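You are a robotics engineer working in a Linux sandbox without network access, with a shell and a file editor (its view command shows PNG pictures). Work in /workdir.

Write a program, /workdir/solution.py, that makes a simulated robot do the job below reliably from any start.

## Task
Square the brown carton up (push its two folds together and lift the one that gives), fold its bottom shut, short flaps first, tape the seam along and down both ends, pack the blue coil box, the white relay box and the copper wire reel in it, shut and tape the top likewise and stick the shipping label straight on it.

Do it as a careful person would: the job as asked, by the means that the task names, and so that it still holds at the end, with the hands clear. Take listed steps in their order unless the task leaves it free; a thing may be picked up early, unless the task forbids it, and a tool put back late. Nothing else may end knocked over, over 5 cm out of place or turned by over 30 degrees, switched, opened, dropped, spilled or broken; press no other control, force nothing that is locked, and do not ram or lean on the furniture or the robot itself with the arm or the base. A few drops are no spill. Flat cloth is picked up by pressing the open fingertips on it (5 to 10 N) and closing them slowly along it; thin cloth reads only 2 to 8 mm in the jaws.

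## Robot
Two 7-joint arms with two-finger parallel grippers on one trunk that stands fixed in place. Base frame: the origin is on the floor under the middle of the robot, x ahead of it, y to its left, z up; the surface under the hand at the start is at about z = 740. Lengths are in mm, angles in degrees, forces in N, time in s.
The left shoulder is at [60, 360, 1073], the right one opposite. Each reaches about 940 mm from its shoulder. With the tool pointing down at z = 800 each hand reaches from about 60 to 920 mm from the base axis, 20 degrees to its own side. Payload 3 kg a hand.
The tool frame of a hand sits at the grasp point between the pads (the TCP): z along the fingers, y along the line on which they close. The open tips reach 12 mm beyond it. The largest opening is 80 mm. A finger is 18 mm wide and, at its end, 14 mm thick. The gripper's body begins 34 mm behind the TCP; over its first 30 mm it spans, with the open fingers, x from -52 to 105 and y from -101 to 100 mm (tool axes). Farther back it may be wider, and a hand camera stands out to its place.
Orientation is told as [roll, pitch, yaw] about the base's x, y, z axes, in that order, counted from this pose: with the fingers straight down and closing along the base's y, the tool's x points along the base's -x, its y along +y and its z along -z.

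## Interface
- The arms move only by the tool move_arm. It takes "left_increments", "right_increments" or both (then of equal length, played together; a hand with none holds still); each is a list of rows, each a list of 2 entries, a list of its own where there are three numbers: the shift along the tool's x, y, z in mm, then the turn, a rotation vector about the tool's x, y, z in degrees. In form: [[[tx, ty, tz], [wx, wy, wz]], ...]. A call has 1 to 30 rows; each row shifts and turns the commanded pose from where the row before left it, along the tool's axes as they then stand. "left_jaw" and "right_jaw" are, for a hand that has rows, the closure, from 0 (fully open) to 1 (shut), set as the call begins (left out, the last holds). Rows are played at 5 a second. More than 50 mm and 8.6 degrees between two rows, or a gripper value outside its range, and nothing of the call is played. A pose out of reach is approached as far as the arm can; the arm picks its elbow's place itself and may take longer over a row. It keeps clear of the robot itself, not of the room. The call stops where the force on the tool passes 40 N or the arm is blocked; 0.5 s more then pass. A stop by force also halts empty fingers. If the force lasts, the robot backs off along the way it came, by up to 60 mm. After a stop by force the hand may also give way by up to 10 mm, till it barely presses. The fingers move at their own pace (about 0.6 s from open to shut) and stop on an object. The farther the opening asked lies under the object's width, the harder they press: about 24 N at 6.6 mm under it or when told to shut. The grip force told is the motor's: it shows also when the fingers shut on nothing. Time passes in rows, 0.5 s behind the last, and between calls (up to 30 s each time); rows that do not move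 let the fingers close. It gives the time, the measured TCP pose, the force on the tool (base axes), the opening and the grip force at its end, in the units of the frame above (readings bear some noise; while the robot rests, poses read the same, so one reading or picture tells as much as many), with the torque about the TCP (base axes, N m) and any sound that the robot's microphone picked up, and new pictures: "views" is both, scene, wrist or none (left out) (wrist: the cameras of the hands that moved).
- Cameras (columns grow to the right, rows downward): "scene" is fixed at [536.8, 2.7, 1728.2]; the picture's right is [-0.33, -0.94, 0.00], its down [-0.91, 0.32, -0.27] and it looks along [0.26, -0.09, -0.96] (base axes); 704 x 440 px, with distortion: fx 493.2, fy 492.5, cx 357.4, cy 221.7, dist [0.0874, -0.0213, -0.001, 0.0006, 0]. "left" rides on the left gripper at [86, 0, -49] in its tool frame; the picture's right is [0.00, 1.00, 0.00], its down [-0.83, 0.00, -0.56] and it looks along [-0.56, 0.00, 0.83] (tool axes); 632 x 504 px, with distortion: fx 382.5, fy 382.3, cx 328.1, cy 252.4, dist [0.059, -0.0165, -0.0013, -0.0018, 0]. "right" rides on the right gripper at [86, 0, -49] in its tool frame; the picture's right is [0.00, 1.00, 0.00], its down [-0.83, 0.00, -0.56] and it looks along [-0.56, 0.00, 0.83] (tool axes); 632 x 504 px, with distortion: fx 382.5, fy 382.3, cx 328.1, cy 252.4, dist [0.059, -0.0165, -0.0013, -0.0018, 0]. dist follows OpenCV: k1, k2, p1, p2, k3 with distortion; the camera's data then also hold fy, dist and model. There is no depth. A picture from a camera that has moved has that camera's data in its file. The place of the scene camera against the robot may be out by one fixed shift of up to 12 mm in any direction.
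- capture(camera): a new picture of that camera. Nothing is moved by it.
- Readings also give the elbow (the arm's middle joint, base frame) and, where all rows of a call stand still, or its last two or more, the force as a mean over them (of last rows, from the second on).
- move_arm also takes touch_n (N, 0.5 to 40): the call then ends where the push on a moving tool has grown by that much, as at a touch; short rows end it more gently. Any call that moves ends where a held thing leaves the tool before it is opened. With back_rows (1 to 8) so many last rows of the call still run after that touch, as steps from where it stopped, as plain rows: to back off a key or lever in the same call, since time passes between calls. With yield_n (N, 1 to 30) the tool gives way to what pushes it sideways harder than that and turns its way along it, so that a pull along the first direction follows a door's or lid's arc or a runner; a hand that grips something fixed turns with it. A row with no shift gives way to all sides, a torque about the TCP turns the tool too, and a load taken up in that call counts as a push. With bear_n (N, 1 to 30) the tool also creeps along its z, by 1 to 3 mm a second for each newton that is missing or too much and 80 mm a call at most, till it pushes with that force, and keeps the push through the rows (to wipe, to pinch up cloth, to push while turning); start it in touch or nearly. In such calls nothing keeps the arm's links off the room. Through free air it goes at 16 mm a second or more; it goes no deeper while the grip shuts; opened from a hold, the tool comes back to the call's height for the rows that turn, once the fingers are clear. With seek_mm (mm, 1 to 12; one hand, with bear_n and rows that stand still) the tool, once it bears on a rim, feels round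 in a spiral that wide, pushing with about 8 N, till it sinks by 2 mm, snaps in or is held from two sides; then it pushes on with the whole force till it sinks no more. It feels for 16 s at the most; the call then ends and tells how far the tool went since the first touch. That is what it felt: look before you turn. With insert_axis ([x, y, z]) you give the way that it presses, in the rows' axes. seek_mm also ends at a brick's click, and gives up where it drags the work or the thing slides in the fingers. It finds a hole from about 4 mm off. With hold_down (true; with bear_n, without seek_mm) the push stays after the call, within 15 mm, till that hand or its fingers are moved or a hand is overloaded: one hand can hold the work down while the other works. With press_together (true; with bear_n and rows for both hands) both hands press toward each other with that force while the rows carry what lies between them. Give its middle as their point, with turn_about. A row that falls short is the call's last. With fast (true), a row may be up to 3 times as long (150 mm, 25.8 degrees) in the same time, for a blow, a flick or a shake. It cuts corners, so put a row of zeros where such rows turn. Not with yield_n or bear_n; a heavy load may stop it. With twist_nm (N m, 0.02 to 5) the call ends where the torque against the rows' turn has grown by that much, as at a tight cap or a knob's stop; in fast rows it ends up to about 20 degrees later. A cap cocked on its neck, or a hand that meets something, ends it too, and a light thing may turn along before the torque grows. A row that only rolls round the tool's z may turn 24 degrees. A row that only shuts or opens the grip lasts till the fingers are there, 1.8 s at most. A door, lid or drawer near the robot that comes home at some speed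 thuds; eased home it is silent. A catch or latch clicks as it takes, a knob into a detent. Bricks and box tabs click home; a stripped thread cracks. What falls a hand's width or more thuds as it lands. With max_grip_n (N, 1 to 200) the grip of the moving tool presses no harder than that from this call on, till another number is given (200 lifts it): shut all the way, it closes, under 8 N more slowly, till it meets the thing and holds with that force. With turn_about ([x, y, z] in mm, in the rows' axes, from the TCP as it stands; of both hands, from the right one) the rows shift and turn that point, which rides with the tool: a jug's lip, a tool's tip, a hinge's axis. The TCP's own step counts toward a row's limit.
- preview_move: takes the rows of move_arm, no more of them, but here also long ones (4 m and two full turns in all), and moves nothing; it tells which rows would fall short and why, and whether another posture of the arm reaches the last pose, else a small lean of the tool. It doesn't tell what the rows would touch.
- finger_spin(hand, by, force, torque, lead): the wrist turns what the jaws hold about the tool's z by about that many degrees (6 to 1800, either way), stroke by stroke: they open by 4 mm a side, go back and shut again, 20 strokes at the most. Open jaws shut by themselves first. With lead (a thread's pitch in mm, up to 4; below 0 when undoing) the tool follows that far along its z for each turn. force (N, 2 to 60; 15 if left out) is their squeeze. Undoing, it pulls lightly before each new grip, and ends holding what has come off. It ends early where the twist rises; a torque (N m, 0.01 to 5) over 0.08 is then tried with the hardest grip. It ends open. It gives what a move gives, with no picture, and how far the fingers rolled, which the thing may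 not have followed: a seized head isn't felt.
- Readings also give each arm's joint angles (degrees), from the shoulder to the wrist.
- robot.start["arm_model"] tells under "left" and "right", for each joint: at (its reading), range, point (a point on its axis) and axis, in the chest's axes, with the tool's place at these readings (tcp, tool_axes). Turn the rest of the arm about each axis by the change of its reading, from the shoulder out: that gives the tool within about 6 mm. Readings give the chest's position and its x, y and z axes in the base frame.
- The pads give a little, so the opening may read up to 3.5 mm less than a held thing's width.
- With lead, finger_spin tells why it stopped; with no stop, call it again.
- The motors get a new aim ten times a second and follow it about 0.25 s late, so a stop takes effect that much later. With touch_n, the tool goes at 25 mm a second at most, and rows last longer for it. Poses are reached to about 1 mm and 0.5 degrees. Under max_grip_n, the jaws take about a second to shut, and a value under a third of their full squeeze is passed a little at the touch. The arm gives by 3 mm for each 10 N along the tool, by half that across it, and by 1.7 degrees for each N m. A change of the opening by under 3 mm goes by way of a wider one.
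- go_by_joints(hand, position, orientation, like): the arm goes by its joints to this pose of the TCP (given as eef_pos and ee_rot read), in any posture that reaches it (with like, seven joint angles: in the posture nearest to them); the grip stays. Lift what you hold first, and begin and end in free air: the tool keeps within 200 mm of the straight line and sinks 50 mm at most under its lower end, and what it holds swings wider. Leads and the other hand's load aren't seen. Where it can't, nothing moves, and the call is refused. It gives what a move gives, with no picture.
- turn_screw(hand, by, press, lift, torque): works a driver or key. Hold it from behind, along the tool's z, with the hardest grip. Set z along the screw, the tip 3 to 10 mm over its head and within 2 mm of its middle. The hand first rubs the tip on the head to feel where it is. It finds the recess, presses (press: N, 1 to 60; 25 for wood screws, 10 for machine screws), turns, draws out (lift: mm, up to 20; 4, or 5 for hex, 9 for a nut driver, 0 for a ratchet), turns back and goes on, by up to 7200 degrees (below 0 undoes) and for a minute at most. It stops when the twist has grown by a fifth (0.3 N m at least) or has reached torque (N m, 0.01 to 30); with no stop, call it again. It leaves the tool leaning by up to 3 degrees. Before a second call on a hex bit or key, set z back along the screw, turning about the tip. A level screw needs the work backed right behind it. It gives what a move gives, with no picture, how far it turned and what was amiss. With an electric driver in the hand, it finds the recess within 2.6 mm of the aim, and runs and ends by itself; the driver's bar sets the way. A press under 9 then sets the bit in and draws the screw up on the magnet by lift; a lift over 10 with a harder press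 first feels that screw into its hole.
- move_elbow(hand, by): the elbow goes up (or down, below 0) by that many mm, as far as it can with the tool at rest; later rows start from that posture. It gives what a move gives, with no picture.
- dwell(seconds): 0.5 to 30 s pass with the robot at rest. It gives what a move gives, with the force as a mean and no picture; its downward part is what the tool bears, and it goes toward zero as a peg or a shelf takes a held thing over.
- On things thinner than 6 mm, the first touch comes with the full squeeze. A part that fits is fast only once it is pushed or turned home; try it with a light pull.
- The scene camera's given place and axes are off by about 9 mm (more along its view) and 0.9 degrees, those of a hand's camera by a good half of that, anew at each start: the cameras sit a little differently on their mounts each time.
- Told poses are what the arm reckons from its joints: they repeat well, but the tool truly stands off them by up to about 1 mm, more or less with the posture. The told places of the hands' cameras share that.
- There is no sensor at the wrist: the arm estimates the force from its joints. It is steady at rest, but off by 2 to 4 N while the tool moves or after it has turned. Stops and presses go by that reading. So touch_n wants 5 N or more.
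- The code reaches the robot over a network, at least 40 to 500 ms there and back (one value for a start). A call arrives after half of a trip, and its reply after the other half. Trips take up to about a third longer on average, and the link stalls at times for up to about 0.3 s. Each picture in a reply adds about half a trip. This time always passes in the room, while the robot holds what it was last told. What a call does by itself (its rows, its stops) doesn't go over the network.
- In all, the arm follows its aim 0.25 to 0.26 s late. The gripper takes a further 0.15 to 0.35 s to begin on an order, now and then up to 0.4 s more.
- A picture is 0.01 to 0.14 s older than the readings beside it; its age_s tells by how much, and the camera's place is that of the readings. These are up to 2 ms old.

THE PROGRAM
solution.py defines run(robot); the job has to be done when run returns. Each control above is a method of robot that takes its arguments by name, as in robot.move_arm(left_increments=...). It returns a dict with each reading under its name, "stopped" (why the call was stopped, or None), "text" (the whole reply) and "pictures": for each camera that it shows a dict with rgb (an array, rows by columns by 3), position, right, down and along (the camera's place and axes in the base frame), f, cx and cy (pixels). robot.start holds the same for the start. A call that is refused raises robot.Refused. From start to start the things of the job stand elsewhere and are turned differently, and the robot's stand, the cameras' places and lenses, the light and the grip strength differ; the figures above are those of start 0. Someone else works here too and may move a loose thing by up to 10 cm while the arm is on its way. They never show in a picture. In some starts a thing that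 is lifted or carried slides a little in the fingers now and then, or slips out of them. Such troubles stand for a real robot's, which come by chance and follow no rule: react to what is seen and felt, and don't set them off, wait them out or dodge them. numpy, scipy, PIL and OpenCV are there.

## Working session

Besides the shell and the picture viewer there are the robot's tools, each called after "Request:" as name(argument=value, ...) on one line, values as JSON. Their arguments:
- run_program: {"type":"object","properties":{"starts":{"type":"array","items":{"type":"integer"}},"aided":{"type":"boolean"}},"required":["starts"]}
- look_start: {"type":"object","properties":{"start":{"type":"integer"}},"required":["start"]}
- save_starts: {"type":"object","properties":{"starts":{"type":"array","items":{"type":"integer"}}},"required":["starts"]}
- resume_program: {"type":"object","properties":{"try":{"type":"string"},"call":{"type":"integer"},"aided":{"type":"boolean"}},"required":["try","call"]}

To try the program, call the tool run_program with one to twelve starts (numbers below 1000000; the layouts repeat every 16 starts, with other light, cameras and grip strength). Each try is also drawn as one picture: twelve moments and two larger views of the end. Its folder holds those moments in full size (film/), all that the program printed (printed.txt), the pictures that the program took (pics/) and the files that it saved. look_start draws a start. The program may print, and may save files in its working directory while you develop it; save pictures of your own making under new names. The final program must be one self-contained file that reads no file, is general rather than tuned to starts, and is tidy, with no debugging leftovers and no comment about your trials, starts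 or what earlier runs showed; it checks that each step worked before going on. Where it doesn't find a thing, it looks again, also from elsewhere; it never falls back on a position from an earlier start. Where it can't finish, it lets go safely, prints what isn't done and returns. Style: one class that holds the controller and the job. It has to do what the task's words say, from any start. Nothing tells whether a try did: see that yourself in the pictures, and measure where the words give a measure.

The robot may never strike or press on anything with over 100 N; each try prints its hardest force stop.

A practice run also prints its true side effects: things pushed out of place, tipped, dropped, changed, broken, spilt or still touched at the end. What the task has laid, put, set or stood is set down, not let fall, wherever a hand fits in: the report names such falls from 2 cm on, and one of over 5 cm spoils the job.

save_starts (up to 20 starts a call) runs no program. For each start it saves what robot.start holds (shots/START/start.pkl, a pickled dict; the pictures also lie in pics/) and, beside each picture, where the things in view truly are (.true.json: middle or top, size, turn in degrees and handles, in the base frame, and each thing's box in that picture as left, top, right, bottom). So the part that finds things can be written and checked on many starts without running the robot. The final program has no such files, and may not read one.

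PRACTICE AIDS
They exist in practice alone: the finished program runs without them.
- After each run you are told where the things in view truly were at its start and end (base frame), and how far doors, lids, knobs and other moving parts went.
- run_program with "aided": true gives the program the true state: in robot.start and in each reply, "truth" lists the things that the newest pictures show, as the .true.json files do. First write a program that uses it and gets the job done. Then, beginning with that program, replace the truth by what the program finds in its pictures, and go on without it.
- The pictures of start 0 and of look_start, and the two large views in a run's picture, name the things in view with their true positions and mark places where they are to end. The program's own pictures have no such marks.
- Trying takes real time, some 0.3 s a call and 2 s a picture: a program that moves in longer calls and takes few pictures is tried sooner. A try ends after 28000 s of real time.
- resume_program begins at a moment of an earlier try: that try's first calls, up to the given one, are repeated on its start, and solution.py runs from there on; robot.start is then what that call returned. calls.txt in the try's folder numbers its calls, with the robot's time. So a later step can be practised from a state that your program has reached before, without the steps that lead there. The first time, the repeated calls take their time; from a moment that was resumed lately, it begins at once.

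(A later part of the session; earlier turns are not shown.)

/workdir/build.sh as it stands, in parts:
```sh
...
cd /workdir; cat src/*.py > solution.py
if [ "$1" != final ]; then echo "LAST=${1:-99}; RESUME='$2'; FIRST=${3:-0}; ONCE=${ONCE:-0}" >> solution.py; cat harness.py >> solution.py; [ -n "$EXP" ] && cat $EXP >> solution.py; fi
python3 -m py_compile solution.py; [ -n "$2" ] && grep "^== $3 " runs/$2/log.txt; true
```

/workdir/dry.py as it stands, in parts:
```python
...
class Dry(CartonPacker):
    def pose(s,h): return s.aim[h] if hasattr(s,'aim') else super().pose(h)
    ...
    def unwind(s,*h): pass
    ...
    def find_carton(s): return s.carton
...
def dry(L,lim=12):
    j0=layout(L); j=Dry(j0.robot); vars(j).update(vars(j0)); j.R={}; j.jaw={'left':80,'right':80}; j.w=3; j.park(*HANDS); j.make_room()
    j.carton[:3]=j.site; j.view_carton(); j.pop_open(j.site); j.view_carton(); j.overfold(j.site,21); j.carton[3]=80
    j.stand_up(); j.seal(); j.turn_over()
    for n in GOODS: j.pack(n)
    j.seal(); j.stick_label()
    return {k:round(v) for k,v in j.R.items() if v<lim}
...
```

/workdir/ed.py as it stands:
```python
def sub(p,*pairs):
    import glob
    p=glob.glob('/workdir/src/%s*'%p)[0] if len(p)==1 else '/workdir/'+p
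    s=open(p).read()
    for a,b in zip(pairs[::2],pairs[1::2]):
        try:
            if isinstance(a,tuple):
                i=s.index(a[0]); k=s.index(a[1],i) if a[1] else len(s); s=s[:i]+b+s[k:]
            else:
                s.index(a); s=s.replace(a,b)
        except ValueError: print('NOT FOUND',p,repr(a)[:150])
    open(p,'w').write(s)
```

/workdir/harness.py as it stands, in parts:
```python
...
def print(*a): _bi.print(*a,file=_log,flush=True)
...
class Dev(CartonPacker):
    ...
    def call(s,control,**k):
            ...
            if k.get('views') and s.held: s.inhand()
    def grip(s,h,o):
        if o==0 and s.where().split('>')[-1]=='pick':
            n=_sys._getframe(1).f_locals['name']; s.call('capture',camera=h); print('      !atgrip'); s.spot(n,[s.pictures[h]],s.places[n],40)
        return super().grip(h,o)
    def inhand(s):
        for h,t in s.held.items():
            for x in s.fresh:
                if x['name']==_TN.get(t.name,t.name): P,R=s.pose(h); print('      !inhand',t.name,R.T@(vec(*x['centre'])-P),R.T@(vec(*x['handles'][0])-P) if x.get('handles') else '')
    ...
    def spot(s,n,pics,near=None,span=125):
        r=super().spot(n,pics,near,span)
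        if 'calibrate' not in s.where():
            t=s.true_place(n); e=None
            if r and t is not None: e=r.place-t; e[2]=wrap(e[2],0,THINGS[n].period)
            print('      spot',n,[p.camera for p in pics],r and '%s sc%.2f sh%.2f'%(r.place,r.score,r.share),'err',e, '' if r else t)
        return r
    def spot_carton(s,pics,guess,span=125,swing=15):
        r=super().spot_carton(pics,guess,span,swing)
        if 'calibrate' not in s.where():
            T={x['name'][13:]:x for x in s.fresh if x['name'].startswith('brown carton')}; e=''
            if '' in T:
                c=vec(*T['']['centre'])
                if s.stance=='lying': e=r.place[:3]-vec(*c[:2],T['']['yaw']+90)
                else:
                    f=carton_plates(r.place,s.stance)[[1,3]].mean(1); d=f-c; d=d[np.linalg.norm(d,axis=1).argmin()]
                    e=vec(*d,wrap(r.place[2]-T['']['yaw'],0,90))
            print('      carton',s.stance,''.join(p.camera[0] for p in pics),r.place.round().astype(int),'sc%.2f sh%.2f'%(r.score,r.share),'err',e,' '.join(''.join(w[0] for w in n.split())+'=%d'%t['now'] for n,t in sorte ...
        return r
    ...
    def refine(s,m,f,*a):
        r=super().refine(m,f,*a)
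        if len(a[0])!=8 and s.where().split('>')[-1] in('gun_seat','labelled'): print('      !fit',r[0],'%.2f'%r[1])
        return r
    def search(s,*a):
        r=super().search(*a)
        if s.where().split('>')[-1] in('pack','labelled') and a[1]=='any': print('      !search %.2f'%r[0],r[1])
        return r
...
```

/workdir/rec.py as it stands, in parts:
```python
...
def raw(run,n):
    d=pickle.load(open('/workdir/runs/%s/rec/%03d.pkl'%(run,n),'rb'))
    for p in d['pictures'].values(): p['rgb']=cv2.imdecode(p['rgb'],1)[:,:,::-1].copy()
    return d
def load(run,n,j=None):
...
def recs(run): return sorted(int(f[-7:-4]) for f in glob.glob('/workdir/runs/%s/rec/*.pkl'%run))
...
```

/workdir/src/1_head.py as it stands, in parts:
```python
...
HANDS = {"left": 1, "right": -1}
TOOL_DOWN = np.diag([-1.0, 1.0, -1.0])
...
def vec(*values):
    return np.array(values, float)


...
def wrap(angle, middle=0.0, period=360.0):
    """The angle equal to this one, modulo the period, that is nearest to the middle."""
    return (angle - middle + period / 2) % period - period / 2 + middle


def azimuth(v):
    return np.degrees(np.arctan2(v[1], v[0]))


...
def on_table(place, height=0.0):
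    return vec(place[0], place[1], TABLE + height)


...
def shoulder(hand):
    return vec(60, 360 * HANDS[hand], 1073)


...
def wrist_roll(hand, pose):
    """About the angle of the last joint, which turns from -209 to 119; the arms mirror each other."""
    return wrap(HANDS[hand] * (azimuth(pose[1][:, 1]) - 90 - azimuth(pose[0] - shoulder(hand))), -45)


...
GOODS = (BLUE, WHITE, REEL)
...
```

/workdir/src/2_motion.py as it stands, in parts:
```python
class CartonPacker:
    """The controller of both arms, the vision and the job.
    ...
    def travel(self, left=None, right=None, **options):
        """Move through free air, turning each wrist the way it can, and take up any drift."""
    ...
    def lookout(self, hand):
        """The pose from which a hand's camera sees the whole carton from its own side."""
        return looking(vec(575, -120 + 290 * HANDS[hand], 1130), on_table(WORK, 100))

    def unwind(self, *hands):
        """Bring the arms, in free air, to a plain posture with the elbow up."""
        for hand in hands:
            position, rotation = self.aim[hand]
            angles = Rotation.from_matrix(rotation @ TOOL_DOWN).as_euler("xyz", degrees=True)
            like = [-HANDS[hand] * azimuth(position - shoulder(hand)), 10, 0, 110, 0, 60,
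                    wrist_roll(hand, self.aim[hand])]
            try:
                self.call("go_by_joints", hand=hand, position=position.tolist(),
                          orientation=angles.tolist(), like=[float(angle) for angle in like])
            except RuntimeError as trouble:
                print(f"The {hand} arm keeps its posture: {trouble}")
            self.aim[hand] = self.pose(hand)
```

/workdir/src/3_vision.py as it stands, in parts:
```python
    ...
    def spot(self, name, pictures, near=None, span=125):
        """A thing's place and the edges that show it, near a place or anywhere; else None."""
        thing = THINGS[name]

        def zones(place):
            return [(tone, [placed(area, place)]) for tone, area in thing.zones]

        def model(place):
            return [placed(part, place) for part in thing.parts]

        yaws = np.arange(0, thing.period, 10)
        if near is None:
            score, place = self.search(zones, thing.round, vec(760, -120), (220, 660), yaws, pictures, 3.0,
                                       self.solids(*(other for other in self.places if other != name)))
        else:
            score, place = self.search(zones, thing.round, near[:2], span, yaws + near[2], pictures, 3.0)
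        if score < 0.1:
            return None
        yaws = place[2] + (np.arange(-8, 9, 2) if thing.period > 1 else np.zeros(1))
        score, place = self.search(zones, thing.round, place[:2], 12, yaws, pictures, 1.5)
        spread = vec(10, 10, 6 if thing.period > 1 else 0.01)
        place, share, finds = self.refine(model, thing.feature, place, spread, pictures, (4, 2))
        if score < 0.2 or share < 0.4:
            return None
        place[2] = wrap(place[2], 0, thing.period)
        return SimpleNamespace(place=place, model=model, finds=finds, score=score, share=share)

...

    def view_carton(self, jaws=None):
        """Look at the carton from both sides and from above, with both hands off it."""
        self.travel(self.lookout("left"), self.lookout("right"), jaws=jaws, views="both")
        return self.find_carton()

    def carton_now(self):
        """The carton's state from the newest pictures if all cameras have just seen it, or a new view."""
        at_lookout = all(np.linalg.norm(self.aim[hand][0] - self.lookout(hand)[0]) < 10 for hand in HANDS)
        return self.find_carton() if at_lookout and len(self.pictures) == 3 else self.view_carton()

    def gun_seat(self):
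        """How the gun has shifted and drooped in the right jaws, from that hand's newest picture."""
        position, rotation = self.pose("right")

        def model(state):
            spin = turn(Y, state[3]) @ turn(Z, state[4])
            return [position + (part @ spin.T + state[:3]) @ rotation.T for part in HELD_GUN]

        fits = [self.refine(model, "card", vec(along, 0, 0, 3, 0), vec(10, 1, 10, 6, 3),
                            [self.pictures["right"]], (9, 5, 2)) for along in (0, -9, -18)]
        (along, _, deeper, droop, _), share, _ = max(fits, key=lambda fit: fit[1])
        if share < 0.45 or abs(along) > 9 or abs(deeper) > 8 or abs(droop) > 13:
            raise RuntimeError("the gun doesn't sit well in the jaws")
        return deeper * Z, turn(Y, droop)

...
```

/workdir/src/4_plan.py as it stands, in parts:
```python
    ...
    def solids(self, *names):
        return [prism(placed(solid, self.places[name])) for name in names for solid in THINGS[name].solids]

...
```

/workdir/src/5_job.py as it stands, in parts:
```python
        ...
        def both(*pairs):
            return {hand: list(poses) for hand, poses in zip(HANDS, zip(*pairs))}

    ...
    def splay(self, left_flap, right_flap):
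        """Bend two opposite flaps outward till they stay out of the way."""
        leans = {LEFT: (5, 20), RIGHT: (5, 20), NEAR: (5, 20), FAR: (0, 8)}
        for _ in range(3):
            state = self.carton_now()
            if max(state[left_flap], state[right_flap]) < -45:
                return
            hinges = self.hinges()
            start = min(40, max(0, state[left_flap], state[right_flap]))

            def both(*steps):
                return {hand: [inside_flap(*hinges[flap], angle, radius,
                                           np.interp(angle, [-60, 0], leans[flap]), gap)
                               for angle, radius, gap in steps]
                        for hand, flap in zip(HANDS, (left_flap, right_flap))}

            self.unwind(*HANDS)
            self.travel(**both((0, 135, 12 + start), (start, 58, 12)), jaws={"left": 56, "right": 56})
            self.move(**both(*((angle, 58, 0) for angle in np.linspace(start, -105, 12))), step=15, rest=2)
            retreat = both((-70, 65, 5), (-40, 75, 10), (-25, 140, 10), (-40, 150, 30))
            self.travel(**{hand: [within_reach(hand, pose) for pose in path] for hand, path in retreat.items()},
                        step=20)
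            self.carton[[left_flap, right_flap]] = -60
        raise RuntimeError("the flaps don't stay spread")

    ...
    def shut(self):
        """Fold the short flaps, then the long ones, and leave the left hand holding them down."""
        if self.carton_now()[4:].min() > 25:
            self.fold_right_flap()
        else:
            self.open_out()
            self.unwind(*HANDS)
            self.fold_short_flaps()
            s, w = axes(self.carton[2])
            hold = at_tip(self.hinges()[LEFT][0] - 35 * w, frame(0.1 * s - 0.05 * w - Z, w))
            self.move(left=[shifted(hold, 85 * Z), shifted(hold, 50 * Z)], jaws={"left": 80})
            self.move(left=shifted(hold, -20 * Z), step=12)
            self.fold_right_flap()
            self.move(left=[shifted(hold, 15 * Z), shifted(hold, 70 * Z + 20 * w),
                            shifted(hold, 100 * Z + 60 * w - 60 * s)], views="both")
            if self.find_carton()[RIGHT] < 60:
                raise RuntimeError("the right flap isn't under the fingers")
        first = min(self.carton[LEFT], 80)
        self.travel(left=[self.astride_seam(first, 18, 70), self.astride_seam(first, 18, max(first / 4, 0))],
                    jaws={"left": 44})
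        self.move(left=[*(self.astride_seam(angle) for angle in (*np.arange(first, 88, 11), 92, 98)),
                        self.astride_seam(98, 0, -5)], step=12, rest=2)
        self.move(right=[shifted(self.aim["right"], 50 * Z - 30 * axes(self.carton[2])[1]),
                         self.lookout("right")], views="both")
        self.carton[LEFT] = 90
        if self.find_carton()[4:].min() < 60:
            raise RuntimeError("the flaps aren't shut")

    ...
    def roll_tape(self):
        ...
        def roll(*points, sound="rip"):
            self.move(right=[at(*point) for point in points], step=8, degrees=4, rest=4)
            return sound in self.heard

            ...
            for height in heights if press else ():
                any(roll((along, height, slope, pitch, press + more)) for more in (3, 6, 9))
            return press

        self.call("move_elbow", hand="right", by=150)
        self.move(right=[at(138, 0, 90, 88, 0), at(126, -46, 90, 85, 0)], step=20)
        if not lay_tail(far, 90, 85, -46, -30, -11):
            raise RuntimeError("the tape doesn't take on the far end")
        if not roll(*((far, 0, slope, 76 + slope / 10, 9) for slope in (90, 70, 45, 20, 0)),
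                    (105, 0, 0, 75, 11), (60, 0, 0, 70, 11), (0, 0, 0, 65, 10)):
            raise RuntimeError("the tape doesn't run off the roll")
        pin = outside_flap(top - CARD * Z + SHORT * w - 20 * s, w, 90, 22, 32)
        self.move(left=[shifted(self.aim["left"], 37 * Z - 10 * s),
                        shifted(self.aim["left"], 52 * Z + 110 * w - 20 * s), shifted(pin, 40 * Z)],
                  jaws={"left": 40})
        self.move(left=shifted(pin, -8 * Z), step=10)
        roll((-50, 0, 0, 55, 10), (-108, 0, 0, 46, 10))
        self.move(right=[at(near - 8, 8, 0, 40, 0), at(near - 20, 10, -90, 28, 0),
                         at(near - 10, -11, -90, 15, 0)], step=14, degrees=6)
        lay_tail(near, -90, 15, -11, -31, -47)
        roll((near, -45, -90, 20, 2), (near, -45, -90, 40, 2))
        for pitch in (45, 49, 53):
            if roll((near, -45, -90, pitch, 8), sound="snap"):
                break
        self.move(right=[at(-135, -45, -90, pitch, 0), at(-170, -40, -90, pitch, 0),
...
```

```bash
cd /workdir && cat rec.py | head -60; cat > /tmp/a.py <<'E'
import glob,pickle,numpy as np
np.set_printoptions(precision=0,suppress=True,linewidth=200)
for d in sorted(glob.glob('/workdir/runs/059_start*')):
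    o=[]
    for f in sorted(glob.glob(d+'/rec/*.pkl')):
        r=pickle.load(open(f,'rb'))
        if len(r['pictures'])==3 and r['readings']['left_eef_pos'][2]>1030 and abs(r['readings']['left_eef_pos'][1]-120)<90:
            o.append((f[-7:-4],np.array(r['readings']['left_joint angles']),np.array(r['readings']['right_joint angles'])))
    if d.endswith(('start1','start10','start5')):
        print(d)
        for x in o: print(*x)
E
./py /tmp/a.py
```

```text
import sys,pickle,glob,time,numpy as np,json
from types import SimpleNamespace as NS
exec(''.join(open(f).read() for f in sorted(glob.glob('/workdir/src/*.py'))))
np.set_printoptions(precision=1,suppress=True,linewidth=200)
def raw(run,n):
    d=pickle.load(open('/workdir/runs/%s/rec/%03d.pkl'%(run,n),'rb'))
    for p in d['pictures'].values(): p['rgb']=cv2.imdecode(p['rgb'],1)[:,:,::-1].copy()
    return d
def load(run,n,j=None):
    d=raw(run,n)
    if j is None:
        j=CartonPacker(NS(start=d['readings'])); vars(j).update(d['state'])
    j.readings=d['readings']; j.pictures={c:j.develop(c,p) for c,p in d['pictures'].items()}
    for c,p in d['pictures'].items():
        P=j.pictures[c]; P.rgb=cv2.undistort(p['rgb'],P.lens,vec(*p['dist']))
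    j.truth={t['name']:t for t in d['truth']}
    return j
def recs(run): return sorted(int(f[-7:-4]) for f in glob.glob('/workdir/runs/%s/rec/*.pkl'%run))
def draw(j,P,parts=(),scale=1,col=(0,255,0),im=None):
    if im is None: im=cv2.resize(P.rgb[:,:,::-1].copy(),None,fx=scale,fy=scale,interpolation=cv2.INTER_CUBIC)
    for part in parts:
        px,d=j.project(P,np.array(part))
        if d.min()>15: cv2.polylines(im,[cv2.convexHull(np.int32(((px+.5)*scale-.5)*16))],True,col,1,cv2.LINE_AA,4)
    return im
def sheet(ims,cols,out='pics/a.png'):
    h=max(i.shape[0] for i in ims); w=max(i.shape[1] for i in ims); rows=-(-len(ims)//cols)
    M=np.zeros((h*rows,w*cols,3),np.uint8)
    for k,i in enumerate(ims): M[k//cols*h:k//cols*h+i.shape[0],k%cols*w:k%cols*w+i.shape[1]]=i
    cv2.imwrite(out,M)
if __name__=='__main__':  # rec.py run cols scale n[:cams] ...
    run=sys.argv[1]; ims=[]; sc=float(sys.argv[3])
    for a in sys.argv[4:]:
        n,_,cams=a.partition(':'); d=raw(run,int(n))
        for c,p in d['pictures'].items():
            if not cams or c[0] in cams:
                im=cv2.resize(p['rgb'][:,:,::-1],None,fx=sc,fy=sc,interpolation=cv2.INTER_AREA if sc<1 else cv2.INTER_CUBIC)
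                if c!='scene': im=im[::-1,::-1].copy()
                cv2.putText(im,n+c[0],(3,14),0,.5,(0,255,255),1); ims.append(im)
    sheet(ims,int(sys.argv[2]))
/workdir/runs/059_start1
039 [ -6.   6.  32. 110.   7.  56. -48.] [ 29.  -4. -28. 120.  12.  60. -74.]
044 [ -6.   6.  32. 110.   7.  56. -48.] [ 29.  -4. -28. 120.  12.  59. -74.]
055 [-15.   7.  42. 110.   5.  56. -46.] [ 28.  -4. -27. 120.  12.  60. -74.]
065 [-30.  10.  58. 110.   1.  56. -44.] [ 32.  -4. -30. 120.  11.  60. -74.]
073 [-50.  38.  89. 108. -35.  63. -20.] [ 54.  -6. -52. 120.   8.  59. -72.]
079 [-50.  38.  89. 108. -35.  63. -21.] [ 34.  -4. -32. 120.  11.  59. -74.]
085 [ 21.   5.   4. 110.  11.  56. -50.] [ 12.  -4. -11. 120.  13.  60. -75.]
138 [-38.  12.  67. 110.  -4.  56. -41.] [ 11.  -3. -10. 119.  13.  61. -75.]
141 [-35.  11.  63. 110.  -1.  55. -43.] [ 11.  -4. -10. 120.  14.  60. -76.]
149 [-32.  10.  60. 110.   0.  55. -43.] [ 14.  -4. -13. 120.  13.  60. -75.]
157 [ 97.  23. -81. 108.  37.  63. -67.] [ 26.  -4. -25. 120.  12.  59. -75.]
165 [ 97.  23. -81. 108.  37.  64. -68.] [ 17.  -4. -16. 120.  13.  60. -75.]
171 [ 97.  23. -81. 109.  37.  64. -68.] [ 24.  -4. -22. 120.  12.  60. -75.]
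177 [ 21.   5.   4. 110.  10.  56. -50.] [ 10.  -4.  -9. 120.  13.  60. -76.]
183 [ 22.   6.   2. 109.  11.  57. -51.] [  9.  -3.  -8. 119.  14.  60. -76.]
195 [ 28.   6.  -3. 109.  11.  56. -51.] [ 10.  -4.  -9. 120.  13.  60. -76.]
209 [ 26.   6.  -1. 110.  11.  56. -51.] [ 11.  -3. -10. 119.  13.  60. -75.]
217 [ 25.   6.  -0. 109.  11.  57. -51.] [ 12.  -3. -11. 120.  13.  60. -75.]
229 [ 16.   5.   9. 110.  10.  56. -50.] [ 13.  -4. -12. 120.  13.  60. -76.]
244 [ 11.   5.  15. 110.   9.  56. -50.] [ 13.  -3. -12. 120.  13.  60. -75.]
254 [ 19.   5.   6. 110.  11.  56. -50.] [ 14.  -3. -13. 120.  13.  60. -76.]
277 [ 26.   6.  -1. 110.  11.  56. -51.] [ 14.  -3. -14. 120.  13.  60. -75.]
327 [-47.  20.  78. 110. -13.  56. -35.] [-16.  -3.  17. 119.  15.  61. -77.]
330 [-45.  17.  75. 110. -10.  56. -37.] [-17.  -3.  17. 119.  15.  61. -77.]
/workdir/runs/059_start10
017 [ -0.   6.  26. 110.   8.  56. -49.] [ 44.  -5. -42. 120.  10.  59. -73.]
022 [ -0.   6.  26. 110.   8.  56. -49.] [ 49.  -5. -47. 120.   9.  59. -73.]
033 [-19.   8.  46. 110.   4.  56. -46.] [ 48.  -5. -46. 120.   9.  60. -73.]
043 [-92. -13. 113. 109.  25.  60. -60.] [ 51.  -6. -50. 120.   9.  59. -73.]
051 [-82. -43.  87. 106.  57.  77. -78.] [  98.   17. -103.  118.   32.   66.  -90.]
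058 [-82. -43.  88. 106.  56.  77. -77.] [ 128.    6. -128.  119.   19.   61.  -79.]
065 [-82. -43.  88. 106.  56.  77. -78.] [ 128.    6. -129.  120.   20.   61.  -80.]
072 [-82. -43.  88. 106.  56.  76. -77.] [ 125.    6. -126.  119.   19.   61.  -80.]
/workdir/runs/059_start5
050 [-13.   7.  40. 109.   5.  56. -46.] [ 27.  -4. -25. 120.  12.  60. -75.]
055 [-13.   7.  40. 109.   5.  56. -47.] [ 34.  -4. -33. 120.  11.  59. -74.]
066 [-23.   9.  50. 109.   2.  56. -45.] [ 36.  -4. -34. 120.  11.  59. -74.]
076 [-32.  10.  60. 110.  -0.  55. -43.] [ 38.  -4. -36. 120.  11.  60. -74.]
084 [-50.  35.  87. 108. -31.  62. -23.] [ 61.  -7. -58. 120.   7.  59. -71.]
090 [-50.  35.  87. 108. -31.  62. -23.] [ 40.  -4. -38. 120.  11.  59. -74.]
096 [ 21.   5.   4. 110.  10.  56. -50.] [ 12.  -4. -11. 120.  13.  60. -75.]
132 [ 35.   6. -11. 110.  12.  56. -51.] [-13.  -4.  14. 120.  14.  60. -76.]
173 [-46.  20.  77. 110. -13.  56. -35.] [ 12.  -3. -11. 119.  13.  60. -75.]
176 [-44.  17.  75. 110. -10.  56. -36.] [ 12.  -4. -11. 120.  13.  60. -76.]
184 [-42.  15.  72. 110.  -7.  56. -38.] [ 13.  -4. -12. 120.  13.  60. -75.]
192 [-50.  40.  90. 108. -36.  64. -20.] [ 26.  -4. -25. 119.  12.  60. -74.]
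200 [-49.  26.  83. 110. -21.  58. -30.] [ 17.  -4. -16. 120.  13.  60. -75.]
206 [-49.  26.  83. 110. -21.  58. -30.] [ 23.  -4. -22. 120.  13.  60. -75.]
212 [ 22.   5.   3. 110.  11.  56. -51.] [ 12.  -4. -11. 120.  13.  60. -75.]
218 [ 24.   6.   1. 109.  10.  57. -50.] [  7.  -4.  -7. 120.  14.  60. -76.]
231 [ 44.   6. -20. 109.  13.  57. -52.] [ 11.  -4. -10. 120.  14.  60. -76.]
243 [ 55.   7. -31. 109.  15.  57. -53.] [ 12.  -3. -11. 120.  14.  60. -76.]
255 [ 64.   7. -41. 109.  16.  58. -54.] [ 13.  -4. -12. 120.  13.  60. -76.]
307 [-47.  22.  79. 110. -15.  57. -33.] [  0.  -3.   0. 119.  14.  60. -76.]
310 [-46.  19.  77. 110. -12.  56. -36.] [  1.  -3.  -0. 120.  14.  60. -76.]
327 [-39.  14.  68. 109.  -5.  56. -41.] [ -0.  -3.   1. 120.  14.  60. -76.]
```

```bash
cd /workdir && cat > /tmp/e.py <<'E'
from ed import sub
sub('harness.py',("    def grip(s,h,o):","    def inhand(s):"),"")
sub('2',('    def unwind(self, *hands):',None),'''    def unwind(self, *hands):
        """Bring arms whose joints have drifted back to a plain posture; only in free air."""
        for hand in hands:
            joints = self.readings[hand + "_joint angles"]
            if abs(joints[2]) < 25 and abs(joints[4]) < 60:
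                continue
            position, rotation = self.aim[hand]
            angles = Rotation.from_matrix(rotation @ TOOL_DOWN).as_euler("xyz", degrees=True)
            like = [-HANDS[hand] * azimuth(position - shoulder(hand)), 10, 0, 110, 0, 60,
                    wrist_roll(hand, self.aim[hand])]
            try:
                self.call("go_by_joints", hand=hand, position=position.tolist(),
                          orientation=angles.tolist(), like=[float(angle) for angle in like])
            except RuntimeError as trouble:
                print(f"The {hand} arm keeps its posture: {trouble}")
            self.aim[hand] = self.pose(hand)

''')
sub('3',('        yaws = np.arange(0, thing.period, 10)\n','    def spot_carton'),'''        def closer_look(place):
            yaws = place[2] + (np.arange(-8, 9, 2) if thing.period > 1 else np.zeros(1))
            score, place = self.search(zones, thing.round, place[:2], 12, yaws, pictures, 1.5)
            spread = vec(10, 10, 6 if thing.period > 1 else 0.01)
            place, share, finds = self.refine(model, thing.feature, place, spread, pictures, (4, 2))
            place = vec(*place[:2], wrap(place[2], 0, thing.period))
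            return SimpleNamespace(place=place, model=model, finds=finds, score=score,
                                   share=share * (score > 0.2))

        yaws = np.arange(0, thing.period, 10)
        if near is None:
            score, place = self.search(zones, thing.round, vec(760, -120), (220, 660), yaws, pictures, 3.0,
                                       self.solids(*(other for other in self.places if other != name)))
        else:
            score, place = self.search(zones, thing.round, near[:2], span, yaws + near[2], pictures, 3.0)
        if score < 0.1:
            return None
        sight = closer_look(place)
        if near is not None and sight.share < 0.8:
            sight = max(sight, closer_look(near), key=lambda sight: sight.share)
        return sight if sight.share > 0.4 else None

''',
('    def view_carton(self, jaws=None):','    def carton_now'),'''    def view_carton(self):
        """Look at the carton from both sides and from above, with both hands off it."""
        self.travel(self.lookout("left"), self.lookout("right"), views="both")
        self.unwind(*HANDS)
        if not self.pictures:
            self.travel(self.lookout("left"), self.lookout("right"), views="both")
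        return self.find_carton()

''',
'''max(fits, key=lambda fit: fit[1])''','''max(fits, key=lambda fit: fit[1] - abs(fit[0][0]) / 100)''',
'abs(droop) > 13','abs(droop) > 8')
sub('5','''            self.unwind(*HANDS)
            self.travel(**both((0, 135''','''            self.travel(**both((0, 135''',
'''            self.unwind(*HANDS)
            self.fold_short''','''            self.fold_short''',
('''        if not roll(*((far, 0, slope''','''        pin = outside_flap'''),'''        roll(*((far, 0, slope, 76 + slope / 10, 9) for slope in (90, 70, 45, 20, 0)), (105, 0, 0, 75, 11))
        height = next((height for height in range(0, -9, -2) if roll((82, height, 0, 73, 11))), -4) - 1.5
        if not roll((60, height, 0, 70, 11), (0, height, 0, 65, 10)):
            raise RuntimeError("the tape doesn't run off the roll")
''',
'roll((-50, 0, 0, 55, 10), (-108, 0, 0, 46, 10))','roll((-50, height, 0, 55, 10), (-108, height, 0, 46, 10))',
)
E
./py /tmp/e.py; grep -n "view_carton(" src/* | grep -v "view_carton()"; cat > /tmp/a.py <<'E'
from rec import *
import re
for st in (3,4,7,0,5):
    run='059_start%d'%st
    for n in recs(run):
        d=raw(run,n); s=d['state']
        if list(d['pictures'])in(['left'],['right']) and not s['held'] and s['table'] is not None:
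            h=list(d['pictures'])[0]; P=vec(*d['readings'][h+'_eef_pos'])
            for name in GOODS:
                if name in s['places'] and np.linalg.norm(P-on_table(s['places'][name],30))<75:
                    j=load(run,n); r=j.spot(name,[j.pictures[h]],j.places[name],40); t=j.truth.get(name)
                    print(st,n,name,r and ('%.2f %.2f'%(r.score,r.share), r.place-j.places[name], t and r.place[:2]-t['centre'][:2]))
E
./py /tmp/a.py
```

```text
src/3_vision.py:297:    def view_carton(self):
3 7 white relay box ('0.40 0.72', array([-0.3, -0.4,  0.2]), array([-0.7, -2.1]))
3 9 white relay box None
3 18 blue coil box ('0.71 0.95', array([-0. , -1.2, -0. ]), array([ 0.5, -2.5]))
3 20 blue coil box None
3 171 blue coil box ('0.72 0.54', array([ 0.2, -1.6, -0. ]), array([ 1.6, -3.2]))
3 173 blue coil box ('0.30 0.74', array([ 6.1, -2.5, -0.3]), array([ 7.7, -5.7]))
3 183 white relay box ('0.24 0.83', array([-0.7, -1.6, -0.1]), array([-0.9, -2.6]))
3 194 white relay box ('0.25 0.83', array([-0.9, -1.5,  0. ]), array([-1.1, -2.9]))
3 205 white relay box ('0.25 0.83', array([-0.9, -1.3, -0.2]), array([-0.9, -2.9]))
3 216 white relay box ('0.27 0.85', array([-0.5, -1.3, -0.5]), array([-0.8, -2.8]))
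4 7 blue coil box ('0.70 0.96', array([-0.3,  0.2,  0. ]), array([-1.3, -0.7]))
4 9 blue coil box ('0.25 0.45', array([-1.9,  8.9,  0.3]), array([-3.2,  8.2]))
4 19 white relay box ('0.56 0.96', array([-0.2,  0.1, -0.1]), array([-1.5, -0.8]))
4 21 white relay box ('0.67 0.75', array([ 0.5,  0. , -0.2]), array([-1.1, -0.8]))
4 32 white relay box ('0.60 0.69', array([0.1, 0.3, 0. ]), array([-1.3, -1.2]))
4 34 white relay box None
4 186 blue coil box ('0.55 0.96', array([ 0.3, -0.3, -0. ]), array([-0.7, -1.7]))
4 188 blue coil box ('0.30 0.75', array([-0.6, -0.8, -0.1]), array([-1.3, -2.4]))
4 198 white relay box ('0.42 0.80', array([ 0.6, -0.3, -1. ]), array([-0.7, -1.4]))
4 209 white relay box ('0.44 0.80', array([-0. , -0.2, -0.3]), array([-0.9, -1.2]))
4 220 white relay box ('0.34 0.71', array([ 0.8, -0.4, -0.6]), array([-0.4, -1.5]))
4 231 white relay box ('0.35 0.72', array([ 0.3, -0.3,  0. ]), array([-0.3, -1.5]))
7 7 blue coil box ('0.72 0.96', array([-2.5,  7.2, -0. ]), array([  4.2, -13.1]))
7 14 blue coil box ('0.71 0.96', array([ 0.3,  0.6, -0. ]), array([-0.2,  1.3]))
7 16 blue coil box ('0.71 0.96', array([0.3, 0.1, 0.2]), array([0.1, 1.4]))
7 25 white relay box ('0.43 0.53', array([ 0.2,  0.6, -0.1]), array([-0.5,  1.4]))
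7 27 white relay box ('0.31 0.41', array([0.4, 1.2, 0.3]), array([-0.1,  2.6]))
7 178 blue coil box ('0.64 0.85', array([ 0.1,  0. , -0.2]), array([-1. ,  0.8]))
7 180 blue coil box ('0.34 0.58', array([-0.3,  2. ,  0.4]), array([-1.3,  2.8]))
7 190 white relay box ('0.46 0.68', array([-1.3,  0.3, -0.2]), array([-2.6, -1.1]))
7 201 white relay box ('0.47 0.69', array([-0.5, -0.2,  0. ]), array([-2.2, -1.3]))
7 212 white relay box ('0.47 0.68', array([-0.7,  0.3, -0.3]), array([-2.2, -1.1]))
7 223 white relay box ('0.46 0.69', array([-0.9, -0.1,  0.1]), array([-2.4, -1.3]))
7 225 white relay box ('0.37 0.67', array([-1.4, -3.9, -0.4]), array([-3.8, -5.1]))
7 235 copper wire reel ('0.83 0.88', array([0.6, 0.3, 0. ]), array([0.5, 0.4]))
7 237 copper wire reel ('0.69 0.40', array([ 1. ,  0.4, -0. ]), array([1.5, 0.8]))
0 7 blue coil box ('0.73 0.96', array([ 0.2, -0.6, -0.2]), array([ 1. , -1.4]))
0 9 blue coil box ('0.61 0.56', array([-7.5,  0.4,  0. ]), array([-6.5, -0.9]))
0 26 white relay box ('0.57 0.96', array([ 0.2,  0.2, -0.4]), array([0.6, 1. ]))
0 28 white relay box ('0.40 0.64', array([ 0.4, -0.4,  0.2]), array([1. , 0.6]))
0 235 blue coil box ('0.57 0.96', array([-0.6, -0.3, -0. ]), array([-0.1, -0.5]))
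0 237 blue coil box ('0.43 0.65', array([1.6, 1. , 0.1]), array([1.5, 0.5]))
0 247 white relay box ('0.37 0.75', array([ 0.3, -0.1,  0. ]), array([ 1.4, -0.3]))
0 249 white relay box None
0 259 copper wire reel ('0.87 0.95', array([-0.1, -0.7,  0. ]), array([ 0.5, -2.1]))
0 261 copper wire reel ('0.82 0.88', array([-0.3,  0.7, -0. ]), array([ 0.2, -1.4]))
5 7 copper wire reel ('0.86 0.84', array([-0.5,  0.3, -0. ]), array([-0.6, -0.4]))
5 9 copper wire reel None
5 18 white relay box ('0.52 0.71', array([-0.3,  0.6,  0. ]), array([-0.4,  0.4]))
5 20 white relay box ('0.35 0.61', array([ 0.1,  0.8, -0.1]), array([-0.3,  1.2]))
5 29 copper wire reel ('0.90 0.94', array([-0.1,  0.1,  0. ]), array([0. , 0.2]))
5 31 copper wire reel ('0.91 0.52', array([-1. ,  1.8,  0. ]), array([-1.,  2.]))
5 40 blue coil box ('0.74 0.96', array([-0.2, -0. , -0. ]), array([-0.2, -0. ]))
5 42 blue coil box ('0.42 0.63', array([4.5, 2.9, 0. ]), array([4.4, 2.9]))
5 221 blue coil box ('0.62 0.96', array([0. , 0.3, 0. ]), array([-0.2,  0.3]))
5 223 blue coil box ('0.39 0.91', array([-0.1, -0.2, -0.2]), array([-0.3,  0.1]))
5 234 white relay box ('0.42 0.81', array([ 0.2,  0.6, -0.1]), array([ 0.4, -0.8]))
5 236 white relay box ('0.29 0.84', array([   0.1,    1.2, -179.7]), array([0.5, 0.4]))
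5 246 copper wire reel ('0.91 0.95', array([0.2, 0.1, 0. ]), array([ 1.5, -0.5]))
5 248 copper wire reel ('0.80 0.92', array([-0.5,  0.3, -0. ]), array([ 0.9, -0.2]))
```

```bash
cd /workdir && cat > /tmp/e.py <<'E'
from ed import sub
sub('3','share=share * (score > 0.2))','share=share * (score > (0.2 if near is None else 0.12)))')
E
./py /tmp/e.py; cat kin.py | head -50; cat arms.py | head -40; (time ./py dry.py 0 3 5 12) 2>&1 | tail -40
```

```text
import numpy as np, pickle
from scipy.spatial.transform import Rotation as Rot
def rodr(a,t):
    K=np.array([[0,-a[2],a[1]],[a[2],0,-a[0]],[-a[1],a[0],0]])
    return np.eye(3)+np.sin(t)*K+(1-np.cos(t))*K@K
def logR(R):
    v=np.array([R[2,1]-R[1,2],R[0,2]-R[2,0],R[1,0]-R[0,1]])/2; s=np.linalg.norm(v); c=(np.trace(R)-1)/2
    if s<1e-6: return v if c>0 else Rot.from_matrix(R).as_rotvec()
    return v/s*np.arctan2(s,c)
class Arm:
    def __init__(s,m,chest=(0,0,1073.)):
        s.at=np.array(m['at']); s.rng=np.array(m['range']); s.pt=np.array(m['point'])+chest
        s.ax=np.array(m['axis']); s.ax/=np.linalg.norm(s.ax,axis=1)[:,None]
        s.tcp=np.array(m['tcp'])+chest; s.R=Rot.from_matrix(np.array(m['tool_axes']).T).as_matrix()
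    def fk(s,q):
        R=np.eye(3); t=np.zeros(3); P=[];A=[]
        for i in range(7):
            P.append(R@s.pt[i]+t); A.append(R@s.ax[i])
            r=rodr(s.ax[i],np.radians(q[i]-s.at[i]))
            t=t+R@(s.pt[i]-r@s.pt[i]); R=R@r
        return R@s.tcp+t,R@s.R,np.array(P),np.array(A)
    def ik(s,p,R,q,rest=None,it=60,gain=0.1):
        q=np.array(q,float)
        for k in range(it):
            pc,Rc,P,A=s.fk(q)
            e=np.r_[(p-pc)/300,logR(R@Rc.T)]
            Jm=np.vstack([np.cross(A,pc-P).T/300,A.T])
            Ji=Jm.T@np.linalg.inv(Jm@Jm.T+1e-3*np.eye(6))
            dq=Ji@e
            if rest is not None and k<it-8:
                mid=s.rng.mean(1); half=(s.rng[:,1]-s.rng[:,0])/2; u=(q-mid)/half
                g=np.radians(rest-q)*np.array([.2,.2,1,.2,.3,.2,.05])-2*u**9
                dq+=(np.eye(7)-Ji@Jm)@g*gain*3
            elif np.linalg.norm(e)<1e-3: break
            m=np.abs(dq).max()
            if m>.3: dq*=.3/m
            q=np.clip(q+np.degrees(dq),s.rng[:,0],s.rng[:,1])
        pc,Rc,P,A=s.fk(q)
        return q,np.linalg.norm(p-pc),np.degrees(np.linalg.norm(logR(R@Rc.T)))
_m=pickle.load(open('/workdir/shots/0/start.pkl','rb'))['arm_model']
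ARM={h:Arm(_m[h]) for h in _m}
REST=np.array([10,20,0,100,0,60,0.])
def solve(h,p,R,q=None,show=True):
    a=ARM[h]; best=None
    seeds=[q] if q is not None else [REST+np.array([0,0,0,0,q5,0,q7]) for q7 in(-150,-60,0,80) for q5 in (-60,0,60)]
    for s0 in seeds:
        q1,e,d=a.ik(np.array(p,float),R,s0,REST)
        c=e+d*3+0.002*np.abs(q1-REST)[:6].sum()
        if best is None or c<best[0]: best=(c,q1,e,d)
    _,q1,e,d=best
from rec import *
import kin
def chain(h,q):
    p,R,P,A=kin.ARM[h].fk(q); z=R[:,2]
    pts=[P[1],P[3],P[5],p-210*z,p-100*z]
    return np.vstack([np.linspace(a,b,12) for a,b in zip(pts,pts[1:])]),P
def gap(ql,qr):
    a,_=chain('left',ql); b,_=chain('right',qr); D=np.linalg.norm(a[:,None]-b[None],axis=2); i,k=np.unravel_index(D.argmin(),D.shape); return D.min().round(),round(i/12,1),round(k/12,1)
if __name__=='__main__':
    r=raw('054_start2',152)['readings']; ql,qr=[np.array(r[h+'_joint angles']) for h in HANDS]
    print('fail',gap(ql,qr),chain('left',ql)[1][[3,5,6]],chain('right',qr)[1][[3,5,6]])
    print('035',gap([6.4, 38.0, 37.1, 99.8, -34.4, 43.1, 29.7],[-24.6, 69.2, 69.1, 70.2, -55.5, 81.6, -112.1]))
    for run in('054_start2','054_start6','054_start13','054_start9'):
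        for n in recs(run):
            r=raw(run,n)['readings']
            if n>40 and np.linalg.norm(vec(*r['left_eef_pos'])-(607,81,1101))<6: print(run,n,vec(*r['left_joint angles']).round(),vec(*r['left_elbow']).round(),vec(*r['right_joint angles']).round(),vec(*r['right_elbow']).round())
drag:1253 l goods 0:-5 12:-4
drag:1254 l goods 0:4 12:-4
pop_open:1339 l table all 12
pop_open:1340 l table all 9
pop_open:1340 r table all 10
pop_open:1343 l table all 9
pop_open:1351 l table all 9
pop_open:1355 l table all 11
overfold:1364 l table all 11
overfold:1365 l table all 9
overfold:1366 l table all 9
overfold:1369 l table all 9
splay:1474 l reach all 12
splay:1477 l reach all 10
fold_short_flaps:1502 r reach all 12
fold_right_flap:1520 hands all 4
shut:1546 hands all 6
shut:1553 hands all -3
shut:1555 hands all 3
roll_tape:1620 hands all 0
roll_tape:1623 hands all -4
take_label:1717 l feeder all 2
stick_label:1738 r reach all 8
stick_label:1739 hands all 0
stick_label:1740 hands all 7
stick_label:1742 hands all 11
stick_label:1746 hands all 4
pick:1214 l feeder 12:10
drag:1255 l goods 12:4

real	0m57.142s
user	0m53.960s
sys	0m1.351s
```

```bash
cd /workdir && nproc && cat > /tmp/a.py <<'E'
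from dry import *
import dry as D, pdraw, rec
from multiprocessing import Pool
def f(a):
    L,yaw,ty=a
    G=CartonPacker.run.__globals__
    G['WORK'][2]=yaw; G['TURNING']=(660.,ty)
    try:
        j=None; r=dry(L,30)
    except RuntimeError as e: return a,str(e)
    return a,{' '.join(k):v for k,v in r.items() if 'reach' in k[1]}
with Pool(4) as p:
    for a,r in p.map(f,[(3,y,(-200,-130)) for y in(-34,-30,-26,-20)]): print(a,r)
E
./py /tmp/a.py; cat pdraw.py | head -30
```

```text
2
(3, -34, (-200, -130)) {'tumble:1386 l reach': 27, 'tumble:1388 l reach': 23, 'tumble:1389 l reach': 20, 'tumble:1392 l reach': 20, 'tumble:1393 l reach': 22, 'tumble:1397 l reach': 24, 'splay:1474 l reach': 10, 'splay:1475 l reach': 9, 'splay:1477 l reach': 11, 'splay:1477 r reach': 11, 'fold_short_flaps:1502 r reach': 18, 'fold_short_flaps:1505 r reach': 25, 'roll_tape:1637 l reach': 25, 'pack:1681 l reach': 23, 'pack:1682 l reach': 21, 'pack:1685 l reach': 22, 'stick_label:1738 r reach': 14, 'stick_label:1739 r reach': 23}
(3, -30, (-200, -130)) {'tumble:1386 l reach': 27, 'tumble:1388 l reach': 23, 'tumble:1389 l reach': 20, 'tumble:1392 l reach': 20, 'tumble:1393 l reach': 22, 'tumble:1397 l reach': 24, 'splay:1474 l reach': 12, 'splay:1475 l reach': 19, 'splay:1477 l reach': 10, 'splay:1477 r reach': 14, 'fold_short_flaps:1502 r reach': 12, 'fold_short_flaps:1504 r reach': 25, 'fold_short_flaps:1505 r reach': 18, 'pack:1681 l reach': 21, 'pack:1682 l reach': 20, 'pack:1685 l reach': 20, 'stick_label:1738 r reach': 8, 'stick_label:1739 r reach': 17}
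(3, -26, (-200, -130)) {'tumble:1386 l reach': 27, 'tumble:1388 l reach': 23, 'tumble:1389 l reach': 20, 'tumble:1392 l reach': 20, 'tumble:1393 l reach': 22, 'tumble:1397 l reach': 24, 'splay:1474 l reach': 13, 'splay:1475 l reach': 30, 'splay:1475 r reach': 25, 'splay:1477 l reach': 11, 'splay:1477 r reach': 14, 'fold_short_flaps:1502 r reach': 11, 'fold_short_flaps:1504 r reach': 17, 'fold_short_flaps:1505 r reach': 11, 'put_gun_back:1588 r reach': 26, 'pack:1681 l reach': 19, 'pack:1682 l reach': 18, 'pack:1685 l reach': 19, 'stick_label:1738 r reach': 3, 'stick_label:1739 r reach': 12}
(3, -20, (-200, -130)) {'tumble:1386 l reach': 27, 'tumble:1388 l reach': 23, 'tumble:1389 l reach': 20, 'tumble:1392 l reach': 20, 'tumble:1393 l reach': 22, 'tumble:1397 l reach': 24, 'splay:1474 l reach': 27, 'splay:1475 r reach': 16, 'splay:1477 l reach': 29, 'splay:1477 r reach': 10, 'fold_short_flaps:1502 r reach': 4, 'fold_short_flaps:1504 r reach': 7, 'fold_short_flaps:1505 r reach': 1, 'take_gun:1581 r reach': 15, 'put_gun_back:1588 r reach': 12, 'pack:1681 l reach': 16, 'pack:1682 l reach': 15, 'pack:1685 l reach': 16, 'stick_label:1738 r reach': -5, 'stick_label:1739 r reach': 6}
from rec import *
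def layout(L):
    d={}
    for s in(L,L+16):
        for f in glob.glob(f'shots/{s}/pics/*.true.json'):
            for t in json.load(open(f))['things']: d[t['name']]=t
    j=CartonPacker(NS(start=pickle.load(open(f'shots/{L}/start.pkl','rb'))))
    for n in(*GOODS,LABEL): j.places[n]=vec(*d[n]['centre'][:2],d[n]['yaw']+90*(n==LABEL))
    c=d['brown carton']; j.carton=vec(*c['centre'][:2],c['yaw']+90,2,0,0,0,0)
    g=d.get('red tape gun'); j.places[GUN]=vec(*(vec(*g['handles'][0])+57*axes(g['yaw'])[0])[:2],g['yaw']) if g else vec(725,j.carton[1]-385,j.carton[2]+5)
    G=json.load(open('guns.json'))
    if not g and str(L) in G: j.places[GUN]=vec(*G[str(L)])
    m=d.get('masking tape',{'centre':[790,c['centre'][1]+520]})['centre']; j.clutter=[prism(placed(disc(62,35),vec(*m[:2],0)))]; j.table=vec(m[0]-240,-900),vec(1080,m[1]+90)
    return j
def pic(j,pts=(),S=.6):
    im=np.full((int(520*S),int(900*S),3),255,np.uint8); q=lambda p:np.int32(np.stack([(500-p[...,1])*S,(1000-p[...,0])*S],-1))
    for P,col in pts:
        for u in q(P): cv2.circle(im,tuple(map(int,u)),1,col)
    for n,col in zip((*GOODS,LABEL,GUN),((255,0,0),(0,160,0),(0,120,255),(0,0,0),(0,0,255))):
        for so in THINGS[n].solids*(n in j.places): cv2.polylines(im,[cv2.convexHull(q(placed(so,j.places[n])))],True,col)
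    cv2.polylines(im,[cv2.convexHull(q(carton_plates(j.carton,j.stance).reshape(-1,3)))],True,(0,90,160))
    cv2.polylines(im,[cv2.convexHull(q(carton_plates(vec(*WORK,90,-62,-62,-62,-62),'upright').reshape(-1,3)))],True,(160,90,160))
    cv2.rectangle(im,tuple(map(int,q(j.table[0]))),tuple(map(int,q(j.table[1]))),(0,0,0))
    g=level_grid(vec(760,50,TABLE),(120,220),2.); 
    for u in q(g[abs(distances(g,j.clutter))<1]): im[min(u[1],im.shape[0]-1),u[0]]=0
    return im
if __name__=='__main__':
    ims=[]
    for L in map(int,sys.argv[1:]):
        j=layout(L); j.site=j.choose_site(); a=j.opening_room(j.site)[0]; b=j.working_room()
```

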